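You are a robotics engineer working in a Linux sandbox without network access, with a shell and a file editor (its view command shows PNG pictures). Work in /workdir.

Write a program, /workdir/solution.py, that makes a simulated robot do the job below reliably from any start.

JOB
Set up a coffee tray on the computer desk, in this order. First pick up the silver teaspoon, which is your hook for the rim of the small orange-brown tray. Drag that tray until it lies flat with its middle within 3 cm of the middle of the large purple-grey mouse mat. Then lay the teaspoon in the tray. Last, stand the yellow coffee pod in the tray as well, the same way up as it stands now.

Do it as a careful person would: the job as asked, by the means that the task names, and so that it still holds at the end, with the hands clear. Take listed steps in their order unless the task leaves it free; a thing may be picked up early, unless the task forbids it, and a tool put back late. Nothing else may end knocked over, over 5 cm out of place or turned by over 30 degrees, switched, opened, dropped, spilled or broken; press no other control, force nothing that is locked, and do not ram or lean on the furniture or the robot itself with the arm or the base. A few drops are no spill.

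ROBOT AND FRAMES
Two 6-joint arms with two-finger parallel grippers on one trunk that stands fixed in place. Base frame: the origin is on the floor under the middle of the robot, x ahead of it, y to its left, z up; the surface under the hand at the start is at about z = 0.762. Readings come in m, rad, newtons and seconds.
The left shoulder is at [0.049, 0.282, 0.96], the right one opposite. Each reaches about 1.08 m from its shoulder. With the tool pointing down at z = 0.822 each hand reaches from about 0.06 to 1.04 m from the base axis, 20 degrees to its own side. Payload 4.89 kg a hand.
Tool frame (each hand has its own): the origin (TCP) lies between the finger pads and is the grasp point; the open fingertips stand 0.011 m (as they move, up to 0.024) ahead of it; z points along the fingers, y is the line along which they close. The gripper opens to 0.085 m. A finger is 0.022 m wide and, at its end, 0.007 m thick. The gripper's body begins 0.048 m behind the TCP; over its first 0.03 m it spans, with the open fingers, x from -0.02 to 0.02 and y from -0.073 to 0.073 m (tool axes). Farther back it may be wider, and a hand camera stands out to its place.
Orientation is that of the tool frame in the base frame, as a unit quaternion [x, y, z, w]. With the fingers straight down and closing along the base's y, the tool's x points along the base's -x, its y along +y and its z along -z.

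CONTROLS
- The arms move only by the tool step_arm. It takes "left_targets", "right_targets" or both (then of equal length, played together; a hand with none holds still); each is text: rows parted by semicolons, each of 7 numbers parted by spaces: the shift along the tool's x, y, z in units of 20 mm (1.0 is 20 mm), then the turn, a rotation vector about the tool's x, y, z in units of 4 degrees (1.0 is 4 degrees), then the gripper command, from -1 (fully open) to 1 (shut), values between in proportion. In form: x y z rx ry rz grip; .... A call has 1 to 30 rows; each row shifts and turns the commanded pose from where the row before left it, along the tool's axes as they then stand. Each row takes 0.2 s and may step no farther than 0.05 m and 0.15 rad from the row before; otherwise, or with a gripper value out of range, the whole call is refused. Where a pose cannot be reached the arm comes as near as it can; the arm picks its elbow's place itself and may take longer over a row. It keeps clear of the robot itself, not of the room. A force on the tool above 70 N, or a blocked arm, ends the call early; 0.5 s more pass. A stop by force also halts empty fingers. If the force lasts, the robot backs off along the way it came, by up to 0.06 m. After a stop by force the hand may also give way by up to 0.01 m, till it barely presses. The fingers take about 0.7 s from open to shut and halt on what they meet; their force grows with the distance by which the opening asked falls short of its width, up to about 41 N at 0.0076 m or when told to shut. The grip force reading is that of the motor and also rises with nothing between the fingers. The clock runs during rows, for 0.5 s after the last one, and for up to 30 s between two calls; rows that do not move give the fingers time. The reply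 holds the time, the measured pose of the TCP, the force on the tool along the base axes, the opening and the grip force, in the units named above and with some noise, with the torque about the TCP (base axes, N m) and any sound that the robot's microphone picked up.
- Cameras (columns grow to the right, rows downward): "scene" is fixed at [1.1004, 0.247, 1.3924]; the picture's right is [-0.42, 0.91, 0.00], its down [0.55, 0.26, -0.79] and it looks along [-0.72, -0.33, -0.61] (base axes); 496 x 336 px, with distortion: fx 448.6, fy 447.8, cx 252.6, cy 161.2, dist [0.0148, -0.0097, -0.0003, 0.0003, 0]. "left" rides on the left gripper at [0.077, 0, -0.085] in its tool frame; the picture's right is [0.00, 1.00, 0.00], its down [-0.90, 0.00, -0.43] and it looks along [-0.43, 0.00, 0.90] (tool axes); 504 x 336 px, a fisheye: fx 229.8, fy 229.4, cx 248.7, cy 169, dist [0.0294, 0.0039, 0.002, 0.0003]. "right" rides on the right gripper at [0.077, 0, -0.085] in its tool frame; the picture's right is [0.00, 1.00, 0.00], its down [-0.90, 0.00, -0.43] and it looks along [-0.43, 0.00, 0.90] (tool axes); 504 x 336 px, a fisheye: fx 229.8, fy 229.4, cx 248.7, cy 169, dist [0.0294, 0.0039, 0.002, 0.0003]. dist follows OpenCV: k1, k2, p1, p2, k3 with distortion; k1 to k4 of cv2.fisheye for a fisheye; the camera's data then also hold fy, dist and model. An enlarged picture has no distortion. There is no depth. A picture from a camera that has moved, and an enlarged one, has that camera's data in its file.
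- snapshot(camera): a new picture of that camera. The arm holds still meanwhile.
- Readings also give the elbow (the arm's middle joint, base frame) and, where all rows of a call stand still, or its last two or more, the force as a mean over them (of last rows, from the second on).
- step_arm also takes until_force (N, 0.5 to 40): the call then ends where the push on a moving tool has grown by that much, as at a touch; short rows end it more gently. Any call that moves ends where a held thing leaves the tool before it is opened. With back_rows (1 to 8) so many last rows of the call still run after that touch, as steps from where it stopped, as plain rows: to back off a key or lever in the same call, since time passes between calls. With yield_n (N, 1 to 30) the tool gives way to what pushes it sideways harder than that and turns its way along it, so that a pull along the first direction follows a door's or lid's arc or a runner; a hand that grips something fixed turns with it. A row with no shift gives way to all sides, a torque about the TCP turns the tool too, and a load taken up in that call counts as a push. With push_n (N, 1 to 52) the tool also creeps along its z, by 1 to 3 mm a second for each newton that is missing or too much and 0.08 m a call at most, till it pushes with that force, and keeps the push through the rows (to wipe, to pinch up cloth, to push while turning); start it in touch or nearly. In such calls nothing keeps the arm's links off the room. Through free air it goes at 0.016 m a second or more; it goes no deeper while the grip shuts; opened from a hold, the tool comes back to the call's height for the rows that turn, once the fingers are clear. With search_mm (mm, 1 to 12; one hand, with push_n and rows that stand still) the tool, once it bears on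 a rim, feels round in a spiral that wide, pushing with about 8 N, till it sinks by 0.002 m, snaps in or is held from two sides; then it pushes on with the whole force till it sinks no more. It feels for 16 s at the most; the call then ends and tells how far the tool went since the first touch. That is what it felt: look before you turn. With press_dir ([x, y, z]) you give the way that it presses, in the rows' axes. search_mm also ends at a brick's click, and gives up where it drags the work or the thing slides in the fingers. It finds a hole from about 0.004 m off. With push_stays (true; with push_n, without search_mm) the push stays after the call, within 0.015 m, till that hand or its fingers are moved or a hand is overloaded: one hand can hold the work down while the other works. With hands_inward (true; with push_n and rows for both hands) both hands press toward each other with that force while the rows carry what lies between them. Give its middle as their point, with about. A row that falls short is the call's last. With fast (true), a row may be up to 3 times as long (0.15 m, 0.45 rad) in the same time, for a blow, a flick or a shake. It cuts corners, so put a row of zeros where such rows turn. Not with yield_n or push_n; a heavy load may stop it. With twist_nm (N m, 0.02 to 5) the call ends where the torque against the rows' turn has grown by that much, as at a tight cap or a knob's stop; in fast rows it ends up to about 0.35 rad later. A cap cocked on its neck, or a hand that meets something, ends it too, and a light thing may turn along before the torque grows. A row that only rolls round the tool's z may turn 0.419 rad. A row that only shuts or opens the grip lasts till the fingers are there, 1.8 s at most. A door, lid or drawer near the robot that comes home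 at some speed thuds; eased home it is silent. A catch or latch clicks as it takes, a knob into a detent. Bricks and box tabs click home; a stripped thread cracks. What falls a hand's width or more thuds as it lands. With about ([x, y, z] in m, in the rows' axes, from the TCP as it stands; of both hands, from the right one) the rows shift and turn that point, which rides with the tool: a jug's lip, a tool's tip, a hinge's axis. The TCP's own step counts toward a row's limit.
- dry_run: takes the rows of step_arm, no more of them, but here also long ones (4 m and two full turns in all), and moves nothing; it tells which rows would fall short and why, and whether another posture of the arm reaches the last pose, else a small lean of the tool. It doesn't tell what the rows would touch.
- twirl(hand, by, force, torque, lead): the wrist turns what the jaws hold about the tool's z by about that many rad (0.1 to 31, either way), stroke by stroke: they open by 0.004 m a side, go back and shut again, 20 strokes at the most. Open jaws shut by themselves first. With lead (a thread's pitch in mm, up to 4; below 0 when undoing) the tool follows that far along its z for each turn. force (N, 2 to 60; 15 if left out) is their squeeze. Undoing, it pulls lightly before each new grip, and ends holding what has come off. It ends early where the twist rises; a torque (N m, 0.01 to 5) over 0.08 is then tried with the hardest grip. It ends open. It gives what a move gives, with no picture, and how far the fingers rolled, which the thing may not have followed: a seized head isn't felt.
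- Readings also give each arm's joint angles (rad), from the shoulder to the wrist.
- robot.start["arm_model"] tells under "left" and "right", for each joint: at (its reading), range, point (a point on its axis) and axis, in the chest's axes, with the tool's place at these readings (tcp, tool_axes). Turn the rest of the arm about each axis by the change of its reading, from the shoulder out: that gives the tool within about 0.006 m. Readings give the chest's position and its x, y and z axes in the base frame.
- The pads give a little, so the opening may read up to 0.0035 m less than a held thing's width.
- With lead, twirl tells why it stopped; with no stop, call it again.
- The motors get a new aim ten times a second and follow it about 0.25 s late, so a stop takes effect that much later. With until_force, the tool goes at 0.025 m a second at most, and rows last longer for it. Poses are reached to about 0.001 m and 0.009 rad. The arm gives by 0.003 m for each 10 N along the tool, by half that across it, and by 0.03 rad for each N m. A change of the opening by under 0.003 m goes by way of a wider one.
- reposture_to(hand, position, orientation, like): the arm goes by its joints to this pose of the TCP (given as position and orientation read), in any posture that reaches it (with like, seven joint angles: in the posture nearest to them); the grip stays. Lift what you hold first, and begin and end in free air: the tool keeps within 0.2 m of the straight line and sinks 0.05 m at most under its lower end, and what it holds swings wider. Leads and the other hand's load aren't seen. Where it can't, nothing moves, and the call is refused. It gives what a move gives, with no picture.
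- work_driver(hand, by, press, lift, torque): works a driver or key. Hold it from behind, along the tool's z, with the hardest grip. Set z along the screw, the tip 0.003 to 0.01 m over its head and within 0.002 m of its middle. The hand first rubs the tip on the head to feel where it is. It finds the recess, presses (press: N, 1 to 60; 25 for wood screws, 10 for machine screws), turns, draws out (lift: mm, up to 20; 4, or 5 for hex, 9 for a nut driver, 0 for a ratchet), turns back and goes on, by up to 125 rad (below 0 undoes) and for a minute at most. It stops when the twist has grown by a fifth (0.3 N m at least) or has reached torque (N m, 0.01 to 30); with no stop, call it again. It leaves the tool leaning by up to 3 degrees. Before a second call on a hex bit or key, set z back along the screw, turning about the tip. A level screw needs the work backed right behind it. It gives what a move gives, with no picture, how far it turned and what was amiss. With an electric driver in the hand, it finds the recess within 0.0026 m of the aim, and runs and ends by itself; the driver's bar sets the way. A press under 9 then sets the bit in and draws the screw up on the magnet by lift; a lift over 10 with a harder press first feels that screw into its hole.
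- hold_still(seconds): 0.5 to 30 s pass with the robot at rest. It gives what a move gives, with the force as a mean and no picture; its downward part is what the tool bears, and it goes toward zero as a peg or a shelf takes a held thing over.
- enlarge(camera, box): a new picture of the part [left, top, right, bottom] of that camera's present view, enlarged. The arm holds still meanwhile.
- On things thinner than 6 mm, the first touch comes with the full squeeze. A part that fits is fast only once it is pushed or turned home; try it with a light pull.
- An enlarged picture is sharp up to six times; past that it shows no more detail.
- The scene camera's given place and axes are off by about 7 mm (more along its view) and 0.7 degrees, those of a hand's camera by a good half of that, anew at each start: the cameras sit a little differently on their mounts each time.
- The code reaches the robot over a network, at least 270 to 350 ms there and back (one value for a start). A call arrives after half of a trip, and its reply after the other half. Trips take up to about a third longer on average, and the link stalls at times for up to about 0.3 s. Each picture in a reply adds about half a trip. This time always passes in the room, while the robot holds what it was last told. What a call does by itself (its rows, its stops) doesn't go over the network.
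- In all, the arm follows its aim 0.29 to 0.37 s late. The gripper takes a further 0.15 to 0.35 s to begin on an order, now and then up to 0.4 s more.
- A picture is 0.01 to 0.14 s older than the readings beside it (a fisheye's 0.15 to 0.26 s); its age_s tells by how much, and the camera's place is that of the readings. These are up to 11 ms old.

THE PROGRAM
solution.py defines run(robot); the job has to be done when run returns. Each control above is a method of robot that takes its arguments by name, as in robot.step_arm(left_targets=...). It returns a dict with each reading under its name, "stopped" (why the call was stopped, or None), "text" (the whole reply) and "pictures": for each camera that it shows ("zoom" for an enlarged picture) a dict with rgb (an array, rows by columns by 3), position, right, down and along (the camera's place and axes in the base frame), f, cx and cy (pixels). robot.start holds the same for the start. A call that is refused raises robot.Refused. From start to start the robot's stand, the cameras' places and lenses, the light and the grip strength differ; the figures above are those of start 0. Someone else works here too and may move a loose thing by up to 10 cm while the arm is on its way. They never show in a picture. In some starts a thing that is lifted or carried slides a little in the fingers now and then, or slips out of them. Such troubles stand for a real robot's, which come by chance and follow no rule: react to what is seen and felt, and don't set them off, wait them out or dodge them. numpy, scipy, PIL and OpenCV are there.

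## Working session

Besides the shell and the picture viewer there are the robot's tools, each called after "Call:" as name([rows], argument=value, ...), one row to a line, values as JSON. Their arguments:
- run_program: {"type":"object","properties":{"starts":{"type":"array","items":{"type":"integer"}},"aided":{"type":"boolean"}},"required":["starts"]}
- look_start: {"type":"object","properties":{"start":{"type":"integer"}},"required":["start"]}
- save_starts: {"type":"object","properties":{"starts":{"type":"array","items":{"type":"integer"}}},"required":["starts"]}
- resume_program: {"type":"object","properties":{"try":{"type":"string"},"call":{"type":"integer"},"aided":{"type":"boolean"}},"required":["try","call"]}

Start 0 reads:
clock: 0.0
left_position: [0.6348, 0.241, 1.0206]
left_orientation: [0.0, 1.0, 0.0, 0.0]
left_force: [0.3, -0.1, -0.5]
left_torque: [-0.02, -0.01, 0.04]
left_gripper_width: 0.0853
left_gripper_force: 0.1
left_joint angles: [0.077, 0.262, 0.0, 1.588, 1.85, 1.571, 0.077]
left_elbow: [0.1687, 0.4067, 1.3712]
right_position: [0.42, -0.2203, 1.0051]
right_orientation: [0.0, 1.0, 0.001, 0.0]
right_force: [0.0, -0.5, -0.3]
right_torque: [0.0, 0.03, 0.0]
right_gripper_width: 0.0851
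right_gripper_force: 0.1
right_joint angles: [0.173, -0.192, 0.0, 2.1, 1.909, 1.569, 0.173]
right_elbow: [-0.0191, -0.4257, 1.3783]
chest position: [0.0001, 0.0002, 0.96]
chest axes: [[1.0, 0.0002, 0.0], [-0.0002, 1.0, 0.0], [0.0, 0.0, 1.0]]
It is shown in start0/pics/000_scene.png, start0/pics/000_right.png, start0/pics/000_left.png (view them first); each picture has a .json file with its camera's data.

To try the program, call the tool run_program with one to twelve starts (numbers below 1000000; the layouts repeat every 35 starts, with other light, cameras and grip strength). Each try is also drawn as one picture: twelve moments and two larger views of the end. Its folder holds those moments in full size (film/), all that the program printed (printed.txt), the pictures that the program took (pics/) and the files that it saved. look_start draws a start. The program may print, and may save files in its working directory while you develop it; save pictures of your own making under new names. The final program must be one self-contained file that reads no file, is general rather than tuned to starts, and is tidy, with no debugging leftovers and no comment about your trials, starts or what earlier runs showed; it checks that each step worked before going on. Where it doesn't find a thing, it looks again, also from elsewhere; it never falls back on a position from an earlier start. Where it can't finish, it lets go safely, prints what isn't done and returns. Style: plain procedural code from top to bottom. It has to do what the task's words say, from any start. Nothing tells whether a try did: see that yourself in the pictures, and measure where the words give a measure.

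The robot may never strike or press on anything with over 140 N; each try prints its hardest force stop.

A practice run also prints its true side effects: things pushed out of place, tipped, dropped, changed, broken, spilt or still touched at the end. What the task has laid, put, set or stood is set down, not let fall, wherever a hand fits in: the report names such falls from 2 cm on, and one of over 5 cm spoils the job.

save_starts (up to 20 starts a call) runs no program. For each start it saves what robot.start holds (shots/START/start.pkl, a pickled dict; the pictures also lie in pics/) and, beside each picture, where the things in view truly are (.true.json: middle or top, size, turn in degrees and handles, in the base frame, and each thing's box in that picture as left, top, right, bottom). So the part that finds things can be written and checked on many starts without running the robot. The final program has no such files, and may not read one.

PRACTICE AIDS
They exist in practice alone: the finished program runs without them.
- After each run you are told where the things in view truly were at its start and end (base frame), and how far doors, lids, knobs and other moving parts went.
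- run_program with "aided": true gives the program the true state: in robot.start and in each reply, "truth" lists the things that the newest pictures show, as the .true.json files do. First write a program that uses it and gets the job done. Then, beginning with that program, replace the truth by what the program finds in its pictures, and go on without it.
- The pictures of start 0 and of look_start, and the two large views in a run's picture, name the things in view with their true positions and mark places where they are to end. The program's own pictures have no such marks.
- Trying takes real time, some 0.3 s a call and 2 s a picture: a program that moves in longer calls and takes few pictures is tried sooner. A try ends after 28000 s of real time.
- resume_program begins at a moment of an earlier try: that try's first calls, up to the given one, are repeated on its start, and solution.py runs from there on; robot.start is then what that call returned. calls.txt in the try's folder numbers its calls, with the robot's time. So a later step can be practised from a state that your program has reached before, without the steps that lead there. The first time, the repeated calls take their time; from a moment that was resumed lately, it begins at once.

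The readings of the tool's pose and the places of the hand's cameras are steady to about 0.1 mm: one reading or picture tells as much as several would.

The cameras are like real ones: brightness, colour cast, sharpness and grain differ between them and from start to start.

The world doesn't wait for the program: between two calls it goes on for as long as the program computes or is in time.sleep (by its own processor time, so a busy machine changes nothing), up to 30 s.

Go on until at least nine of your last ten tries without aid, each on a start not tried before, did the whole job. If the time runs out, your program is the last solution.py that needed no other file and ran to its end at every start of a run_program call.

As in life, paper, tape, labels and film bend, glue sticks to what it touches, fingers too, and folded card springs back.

```bash
cd /workdir && ls -laR . | head -50 && cat start0/pics/*.json; nproc; python3 -c "import cv2, numpy, scipy; print(cv2.__version__, numpy.__version__, scipy.__version__)"; pip list 2>/dev/null
```

```text
.:
total 16
drwxr-xr-x  4 agent agent 4096 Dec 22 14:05 .
drwxr-xr-x 22 root  root  4096 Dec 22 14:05 ..
drwxr-xr-x  2 agent agent 4096 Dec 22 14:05 pics
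drwxr-xr-x  3 agent agent 4096 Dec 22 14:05 start0

./pics:
total 8
drwxr-xr-x 2 agent agent 4096 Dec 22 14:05 .
drwxr-xr-x 4 agent agent 4096 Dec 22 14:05 ..

./start0:
total 12
drwxr-xr-x 3 agent agent 4096 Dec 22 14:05 .
drwxr-xr-x 4 agent agent 4096 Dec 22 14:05 ..
drwxr-xr-x 2 agent agent 4096 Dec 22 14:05 pics

./start0/pics:
total 784
drwxr-xr-x 2 agent agent   4096 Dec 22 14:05 .
drwxr-xr-x 3 agent agent   4096 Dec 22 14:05 ..
-rw-r--r-- 1 agent agent    269 Jan  1  1970 000_left.json
-rw-r--r-- 1 agent agent 297280 Jan  1  1970 000_left.png
-rw-r--r-- 1 agent agent    268 Jan  1  1970 000_right.json
-rw-r--r-- 1 agent agent 252025 Jan  1  1970 000_right.png
-rw-r--r-- 1 agent agent    276 Jan  1  1970 000_scene.json
-rw-r--r-- 1 agent agent 228889 Jan  1  1970 000_scene.png
{"position": [0.5579, 0.2416, 1.1051], "right": [-0.0004, 1.0, 0.0004], "down": [0.9029, 0.0001, 0.4298], "along": [0.4298, 0.0005, -0.9029], "f": 229.8, "cx": 248.7, "cy": 169.0, "fy": 229.4, "dist": [0.0294, 0.0039, 0.002, 0.0003], "model": "fisheye", "age_s": 0.202}{"position": [0.3428, -0.221, 1.0902], "right": [-0.0002, 1.0, 0.0024], "down": [0.9033, -0.0008, 0.429], "along": [0.429, 0.0023, -0.9033], "f": 229.8, "cx": 248.7, "cy": 169.0, "fy": 229.4, "dist": [0.0294, 0.0039, 0.002, 0.0003], "model": "fisheye", "age_s": 0.185}{"position": [1.1004, 0.247, 1.3924], "right": [-0.4225, 0.9064, 0.0], "down": [0.5527, 0.2577, -0.7925], "along": [-0.7183, -0.3349, -0.6098], "f": 448.6, "cx": 252.6, "cy": 161.2, "fy": 447.8, "dist": [0.0148, -0.0097, -0.0003, 0.0003, 0], "model": "radial", "age_s": 0.026}2
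4.12.0 2.3.5 1.16.1
```

View /workdir/start0/pics/000_scene.png

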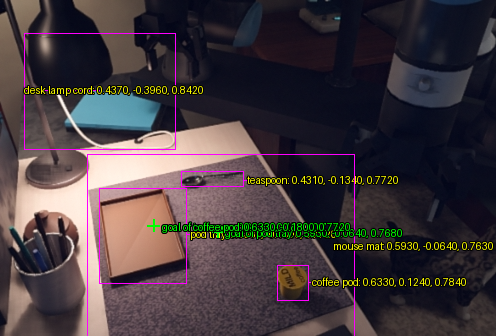

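View /workdir/start0/pics/000_left.png

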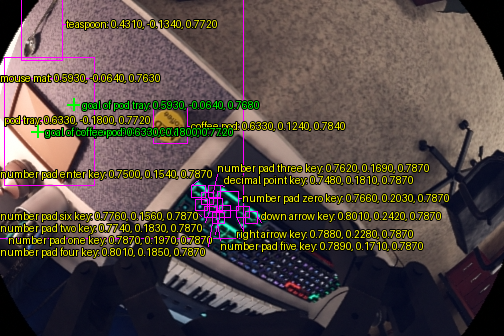

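View /workdir/start0/pics/000_right.png

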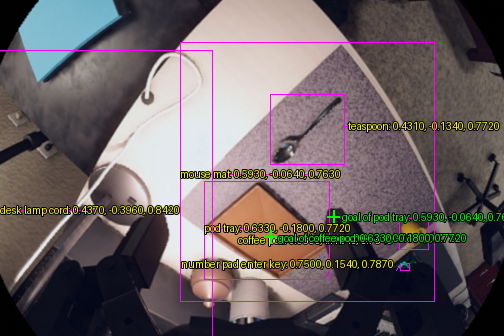

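Call:
save_starts(starts=[0,1,2,3,4,5,6,7,8,9,10,11,12,13,14,15,16,17,18,19])

```text
shots/0: start.pkl, pics/000_scene.true.json, pics/000_right.true.json, pics/000_left.true.json
shots/1: start.pkl, pics/000_scene.true.json, pics/000_right.true.json, pics/000_left.true.json
shots/2: start.pkl, pics/000_scene.true.json, pics/000_right.true.json, pics/000_left.true.json
shots/3: start.pkl, pics/000_scene.true.json, pics/000_right.true.json, pics/000_left.true.json
shots/4: start.pkl, pics/000_scene.true.json, pics/000_right.true.json, pics/000_left.true.json
shots/5: start.pkl, pics/000_scene.true.json, pics/000_right.true.json, pics/000_left.true.json
shots/6: start.pkl, pics/000_scene.true.json, pics/000_right.true.json, pics/000_left.true.json
shots/7: start.pkl, pics/000_scene.true.json, pics/000_right.true.json, pics/000_left.true.json
shots/8: start.pkl, pics/000_scene.true.json, pics/000_right.true.json, pics/000_left.true.json
shots/9: start.pkl, pics/000_scene.true.json, pics/000_right.true.json, pics/000_left.true.json
shots/10: start.pkl, pics/000_scene.true.json, pics/000_right.true.json, pics/000_left.true.json
shots/11: start.pkl, pics/000_scene.true.json, pics/000_right.true.json, pics/000_left.true.json
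shots/12: start.pkl, pics/000_scene.true.json, pics/000_right.true.json, pics/000_left.true.json
shots/13: start.pkl, pics/000_scene.true.json, pics/000_right.true.json, pics/000_left.true.json
shots/14: start.pkl, pics/000_scene.true.json, pics/000_right.true.json, pics/000_left.true.json
shots/15: start.pkl, pics/000_scene.true.json, pics/000_right.true.json, pics/000_left.true.json
shots/16: start.pkl, pics/000_scene.true.json, pics/000_right.true.json, pics/000_left.true.json
shots/17: start.pkl, pics/000_scene.true.json, pics/000_right.true.json, pics/000_left.true.json
shots/18: start.pkl, pics/000_scene.true.json, pics/000_right.true.json, pics/000_left.true.json
shots/19: start.pkl, pics/000_scene.true.json, pics/000_right.true.json, pics/000_left.true.json
```

Call:
save_starts(starts=[20,21,22,23,24,25,26,27,28,29,30,31,32,33,34,35,36,37,38,39])

```text
shots/20: start.pkl, pics/000_scene.true.json, pics/000_right.true.json, pics/000_left.true.json
shots/21: start.pkl, pics/000_scene.true.json, pics/000_right.true.json, pics/000_left.true.json
shots/22: start.pkl, pics/000_scene.true.json, pics/000_right.true.json, pics/000_left.true.json
shots/23: start.pkl, pics/000_scene.true.json, pics/000_right.true.json, pics/000_left.true.json
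shots/24: start.pkl, pics/000_scene.true.json, pics/000_right.true.json, pics/000_left.true.json
shots/25: start.pkl, pics/000_scene.true.json, pics/000_right.true.json, pics/000_left.true.json
shots/26: start.pkl, pics/000_scene.true.json, pics/000_right.true.json, pics/000_left.true.json
shots/27: start.pkl, pics/000_scene.true.json, pics/000_right.true.json, pics/000_left.true.json
shots/28: start.pkl, pics/000_scene.true.json, pics/000_right.true.json, pics/000_left.true.json
shots/29: start.pkl, pics/000_scene.true.json, pics/000_right.true.json, pics/000_left.true.json
shots/30: start.pkl, pics/000_scene.true.json, pics/000_right.true.json, pics/000_left.true.json
shots/31: start.pkl, pics/000_scene.true.json, pics/000_right.true.json, pics/000_left.true.json
shots/32: start.pkl, pics/000_scene.true.json, pics/000_right.true.json, pics/000_left.true.json
shots/33: start.pkl, pics/000_scene.true.json, pics/000_right.true.json, pics/000_left.true.json
shots/34: start.pkl, pics/000_scene.true.json, pics/000_right.true.json, pics/000_left.true.json
shots/35: start.pkl, pics/000_scene.true.json, pics/000_right.true.json, pics/000_left.true.json
shots/36: start.pkl, pics/000_scene.true.json, pics/000_right.true.json, pics/000_left.true.json
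shots/37: start.pkl, pics/000_scene.true.json, pics/000_right.true.json, pics/000_left.true.json
shots/38: start.pkl, pics/000_scene.true.json, pics/000_right.true.json, pics/000_left.true.json
shots/39: start.pkl, pics/000_scene.true.json, pics/000_right.true.json, pics/000_left.true.json
```

```bash
cd /workdir && ls -R shots/0; cat shots/0/pics/000_scene.true.json; echo; cat shots/0/pics/000_right.true.json; python3 -c "
import pickle
s=pickle.load(open('shots/0/start.pkl','rb'))
for k,v in s.items():
    if k=='pictures':
        for c,p in v.items(): print(c,{a:(b if a!='rgb' else b.shape) for a,b in p.items()})
    else: print(k,repr(v))
"
```

```text
shots/0:
pics
start.pkl

shots/0/pics:
000_left.json
000_left.png
000_left.true.json
000_right.json
000_right.png
000_right.true.json
000_scene.json
000_scene.png
000_scene.true.json
{"time_s": 0.0, "things": [{"name": "teaspoon", "centre": [0.431, -0.134, 0.772], "size": [0.14, 0.029, 0.014], "yaw": -45.0, "tilt": 0, "foot_top_z": [0.765, 0.779], "handles": [[0.418, -0.121, 0.772]], "box": [181, 171, 243, 186]}, {"name": "pod tray", "centre": [0.633, -0.18, 0.772], "size": [0.2, 0.13, 0.015], "yaw": -135.0, "tilt": 0, "foot_top_z": [0.765, 0.78], "box": [99, 188, 186, 283]}, {"name": "mouse mat", "centre": [0.593, -0.064, 0.763], "size": [0.44, 0.38, 0.003], "yaw": -134.0, "tilt": 0, "foot_top_z": [0.762, 0.765], "box": [87, 154, 354, 337]}, {"name": "coffee pod", "centre": [0.633, 0.124, 0.784], "size": [0.048, 0.048, 0.039], "yaw": -135.0, "tilt": 0, "foot_top_z": [0.765, 0.804], "box": [277, 265, 308, 300]}, {"name": "desk lamp cord", "centre": [0.437, -0.396, 0.842], "corners": [[0.523, -0.474, 1.062], [0.36, -0.285, 0.765], [0.319, -0.322, 0.765], [0.523, -0.474, 1.062]], "top_z": 1.062, "box": [24, 33, 175, 149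]}, {"name": "decimal point key", "centre": [0.748, 0.181, 0.787], "handles": [[0.748, 0.181, 0.792]], "moves": "slides", "axis": [0.0, 0.0, -1.0], "now": -0.0, "shut_open": [0.0, 0.004]}, {"name": "number pad zero key", "centre": [0.766, 0.203, 0.787], "handles": [[0.766, 0.203, 0.792]], "moves": "slides", "axis": [0.0, 0.0, -1.0], "now": -0.0, "shut_open": [0.0, 0.004]}, {"name": "number pad enter key", "centre": [0.75, 0.154, 0.787], "handles": [[0.75, 0.154, 0.792]], "moves": "slides", "axis": [0.0, 0.0, -1.0], "now": -0.0, "shut_open": [0.0, 0.004]}, {"name": "number pad three key", "centre": [0.762, 0.169, 0.787], "handles": [[0.762, 0.169, 0.792]], "moves": "slides", "axis": [0.0, 0.0, -1.0], "now": -0.0, "shut_open": [0.0, 0.004]}, {"name": "number pad two key", "centre": [0.774, 0.183, 0.787], "handles": [[0.774, 0.183, 0.792]], "moves": "slides", "axis": [0.0, 0.0, -1.0], "now": -0.0, "shut_open": [0.0, 0.004]}, {"name": "right arrow key", "centre": [0.788, 0.228, 0.787], "handles": [[0.788, 0.228, 0.792]], "moves": "slides", "axis": [0.0, 0.0, -1.0], "now": -0.0, "shut_open": [0.0, 0.004]}, {"name": "number pad one key", "centre": [0.787, 0.197, 0.787], "handles": [[0.787, 0.197, 0.792]], "moves": "slides", "axis": [0.0, 0.0, -1.0], "now": -0.0, "shut_open": [0.0, 0.004]}, {"name": "number pad six key", "centre": [0.776, 0.156, 0.787], "handles": [[0.776, 0.156, 0.792]], "moves": "slides", "axis": [0.0, 0.0, -1.0], "now": -0.0, "shut_open": [0.0, 0.004]}, {"name": "down arrow key", "centre": [0.801, 0.242, 0.787], "handles": [[0.801, 0.242, 0.792]], "moves": "slides", "axis": [0.0, 0.0, -1.0], "now": -0.0, "shut_open": [0.0, 0.004]}, {"name": "number pad five key", "centre": [0.789, 0.171, 0.787], "handles": [[0.789, 0.171, 0.792]], "moves": "slides", "axis":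 [0.0, 0.0, -1.0], "now": -0.0, "shut_open": [0.0, 0.004]}, {"name": "number pad four key", "centre": [0.801, 0.185, 0.787], "handles": [[0.801, 0.185, 0.792]], "moves": "slides", "axis": [0.0, 0.0, -1.0], "now": -0.0, "shut_open": [0.0, 0.004]}]}
{"time_s": 0.0, "things": [{"name": "teaspoon", "centre": [0.431, -0.134, 0.772], "size": [0.14, 0.029, 0.014], "yaw": -45.0, "tilt": 0, "foot_top_z": [0.765, 0.779], "handles": [[0.418, -0.121, 0.772]], "box": [270, 94, 344, 164]}, {"name": "pod tray", "centre": [0.633, -0.18, 0.772], "size": [0.2, 0.13, 0.015], "yaw": -135.0, "tilt": 0, "foot_top_z": [0.765, 0.78], "box": [204, 181, 329, 279]}, {"name": "mouse mat", "centre": [0.593, -0.064, 0.763], "size": [0.44, 0.38, 0.003], "yaw": -134.0, "tilt": 0, "foot_top_z": [0.762, 0.765], "box": [180, 42, 434, 301]}, {"name": "coffee pod", "centre": [0.633, 0.124, 0.784], "size": [0.048, 0.048, 0.039], "yaw": -135.0, "tilt": 0, "foot_top_z": [0.765, 0.804], "box": [399, 218, 428, 249]}, {"name": "desk lamp cord", "centre": [0.437, -0.396, 0.842], "corners": [[0.523, -0.474, 1.062], [0.36, -0.285, 0.765], [0.319, -0.322, 0.765], [0.523, -0.474, 1.062]], "top_z": 1.062, "box": [-19, 50, 212, 374]}, {"name": "decimal point key", "centre": [0.748, 0.181, 0.787], "handles": [[0.748, 0.181, 0.792]], "moves": "slides", "axis": [0.0, 0.0, -1.0], "now": -0.0, "shut_open": [0.0, 0.004]}, {"name": "number pad zero key", "centre": [0.766, 0.203, 0.787], "handles": [[0.766, 0.203, 0.792]], "moves": "slides", "axis": [0.0, 0.0, -1.0], "now": -0.0, "shut_open": [0.0, 0.004]}, {"name": "number pad enter key", "centre": [0.75, 0.154, 0.787], "handles": [[0.75, 0.154, 0.792]], "moves": "slides", "axis": [0.0, 0.0, -1.0], "now": -0.0, "shut_open": [0.0, 0.004], "box": [400, 263, 409, 270]}, {"name":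 "number pad three key", "centre": [0.762, 0.169, 0.787], "handles": [[0.762, 0.169, 0.792]], "moves": "slides", "axis": [0.0, 0.0, -1.0], "now": -0.0, "shut_open": [0.0, 0.004]}, {"name": "number pad two key", "centre": [0.774, 0.183, 0.787], "handles": [[0.774, 0.183, 0.792]], "moves": "slides", "axis": [0.0, 0.0, -1.0], "now": -0.0, "shut_open": [0.0, 0.004]}, {"name": "right arrow key", "centre": [0.788, 0.228, 0.787], "handles": [[0.788, 0.228, 0.792]], "moves": "slides", "axis": [0.0, 0.0, -1.0], "now": -0.0, "shut_open": [0.0, 0.004]}, {"name": "number pad one key", "centre": [0.787, 0.197, 0.787], "handles": [[0.787, 0.197, 0.792]], "moves": "slides", "axis": [0.0, 0.0, -1.0], "now": -0.0, "shut_open": [0.0, 0.004]}, {"name": "number pad six key", "centre": [0.776, 0.156, 0.787], "handles": [[0.776, 0.156, 0.792]], "moves": "slides", "axis": [0.0, 0.0, -1.0], "now": -0.0, "shut_open": [0.0, 0.004]}, {"name": "down arrow key", "centre": [0.801, 0.242, 0.787], "handles": [[0.801, 0.242, 0.792]], "moves": "slides", "axis": [0.0, 0.0, -1.0], "now": -0.0, "shut_open": [0.0, 0.004]}, {"name": "number pad five key", "centre": [0.789, 0.171, 0.787], "handles": [[0.789, 0.171, 0.792]], "moves": "slides", "axis": [0.0, 0.0, -1.0], "now": -0.0, "shut_open": [0.0, 0.004]}, {"name": "number pad four key", "centre": [0.801, 0.185, 0.787], "handles": [[0.801, 0.185, 0.792]], "moves": "slides", "axis": [0.0, 0.0, -1.0], "now": -0.0, "shut_open": [0.0, 0.004]}]}stopped None
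text 'clock: 0.0\nleft_position: [0.6348, 0.241, 1.0206]\nleft_orientation: [0.0, 1.0, 0.0, 0.0]\nleft_force: [0.3, -0.1, -0.5]\nleft_torque: [-0.02, -0.01, 0.04]\nleft_gripper_width: 0.0853\nleft_gripper_force: 0.1\nleft_joint angles: [0.077, 0.262, 0.0, 1.588, 1.85, 1.571, 0.077]\nleft_elbow: [0.1687, 0.4067, 1.3712]\nright_position: [0.42, -0.2203, 1.0051]\nright_orientation: [0.0, 1.0, 0.001, 0.0]\nright_force: [0.0, -0.5, -0.3]\nright_torque: [0.0, 0.03, 0.0]\nright_gripper_width: 0.0851\nright_gripper_force: 0.1\nright_joint angles: [0.173, -0.192, 0.0, 2.1, 1.909, 1.569, 0.173]\nright_elbow: [-0.0191, -0.4257, 1.3783]\nchest position: [0.0001, 0.0002, 0.96]\nchest axes: [[1.0, 0.0002, 0.0], [-0.0002, 1.0, 0.0], [0.0, 0.0, 1.0]]'
clock 0.0
left_position [0.6348, 0.241, 1.0206]
left_orientation [0.0, 1.0, 0.0, 0.0]
left_force [0.3, -0.1, -0.5]
left_torque [-0.02, -0.01, 0.04]
left_gripper_width 0.0853
left_gripper_force 0.1
left_joint angles [0.077, 0.262, 0.0, 1.588, 1.85, 1.571, 0.077]
left_elbow [0.1687, 0.4067, 1.3712]
right_position [0.42, -0.2203, 1.0051]
right_orientation [0.0, 1.0, 0.001, 0.0]
right_force [0.0, -0.5, -0.3]
right_torque [0.0, 0.03, 0.0]
right_gripper_width 0.0851
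right_gripper_force 0.1
right_joint angles [0.173, -0.192, 0.0, 2.1, 1.909, 1.569, 0.173]
right_elbow [-0.0191, -0.4257, 1.3783]
chest position [0.0001, 0.0002, 0.96]
chest axes [[1.0, 0.0002, 0.0], [-0.0002, 1.0, 0.0], [0.0, 0.0, 1.0]]
scene {'position': array([1.1004, 0.247 , 1.3924]), 'right': array([-0.4225,  0.9064,  0.    ]), 'down': array([ 0.5527,  0.2577, -0.7925]), 'along': array([-0.7183, -0.3349, -0.6098]), 'f': 448.6, 'cx': 252.6, 'cy': 161.2, 'fy': 447.8, 'dist': array([ 0.0148, -0.0097, -0.0003,  0.0003,  0.    ]), 'model': 'radial', 'age_s': 0.026, 'rgb': (336, 496, 3)}
right {'position': array([ 0.3428, -0.221 ,  1.0902]), 'right': array([-2.0e-04,  1.0e+00,  2.4e-03]), 'down': array([ 9.033e-01, -8.000e-04,  4.290e-01]), 'along': array([ 0.429 ,  0.0023, -0.9033]), 'f': 229.8, 'cx': 248.7, 'cy': 169.0, 'fy': 229.4, 'dist': array([0.0294, 0.0039, 0.002 , 0.0003]), 'model': 'fisheye', 'age_s': 0.185, 'rgb': (336, 504, 3)}
left {'position': array([0.5579, 0.2416, 1.1051]), 'right': array([-4.e-04,  1.e+00,  4.e-04]), 'down': array([9.029e-01, 1.000e-04, 4.298e-01]), 'along': array([ 4.298e-01,  5.000e-04, -9.029e-01]), 'f': 229.8, 'cx': 248.7, 'cy': 169.0, 'fy': 229.4, 'dist': array([0.0294, 0.0039, 0.002 , 0.0003]), 'model': 'fisheye', 'age_s': 0.202, 'rgb': (336, 504, 3)}
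arm_model {'left': {'at': [0.07767, 0.26197, 0.0, 1.58755, 1.84987, 1.57097, 0.07767], 'range': [[-2.96706, 2.96706], [-1.65806, 1.95477], [0.0, 0.0], [0.03491, 2.86234], [-1.15192, 4.76475], [-2.96706, 2.96706], [-3.05433, 3.05433]], 'point': [[0.06, 0.42, 0.0], [0.0493, 0.2824, 0.0], [0.0493, 0.2824, 0.0], [0.1692, 0.4045, 0.4105], [0.5449, 0.3753, 0.3026], [0.5351, 0.2487, 0.3026], [0.6348, 0.2409, 0.2027]], 'axis': [[0.0, 0.0, -1.0], [0.0775, 0.997, 0.0], [0.0, 0.0, 0.0], [0.0775, 0.997, 0.0], [-0.0775, -0.997, 0.0], [0.997, -0.0775, 0.0003], [-0.0003, -0.0001, 1.0]], 'slides': [False, False, False, False, False, False, False], 'tcp': [0.6349, 0.2409, 0.0606], 'tool_axes': [[-1.0, -0.0001, -0.0003], [-0.0001, 1.0, 0.0001], [0.0003, 0.0001, -1.0]]}, 'right': {'at': [0.17331, -0.19129, 0.0, 2.10033, 1.90904, 1.56853, 0.17296], 'range': [[-2.96706, 2.96706], [-1.65806, 1.95477], [0.0, 0.0], [0.03491, 2.86234], [-1.15192, 4.76475], [-2.96706, 2.96706], [-3.05433, 3.05433]], 'point': [[0.06, -0.42, 0.0], [0.0362, -0.2841, 0.0], [0.0362, -0.2841, 0.0], [-0.0208, -0.427, 0.4172], [0.3435, -0.3633, 0.2872], [0.3216, -0.2382, 0.2872], [0.42, -0.2207, 0.1872]], 'axis': [[0.0, 0.0, 1.0], [-0.1724, 0.985, 0.0], [0.0, 0.0, 0.0], [-0.1724, 0.985, 0.0], [0.1724, -0.985, 0.0], [-0.985, -0.1724, -0.0001], [-0.0003, 0.0023, -1.0]], 'slides': [False, False, False, False, False, False, False], 'tcp': [0.42, -0.2204, 0.0451], 'tool_axes': [[-1.0, -0.0003, 0.0003], [-0.0003, 1.0, 0.0023], [-0.0003, 0.0023, -1.0]]}}
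```

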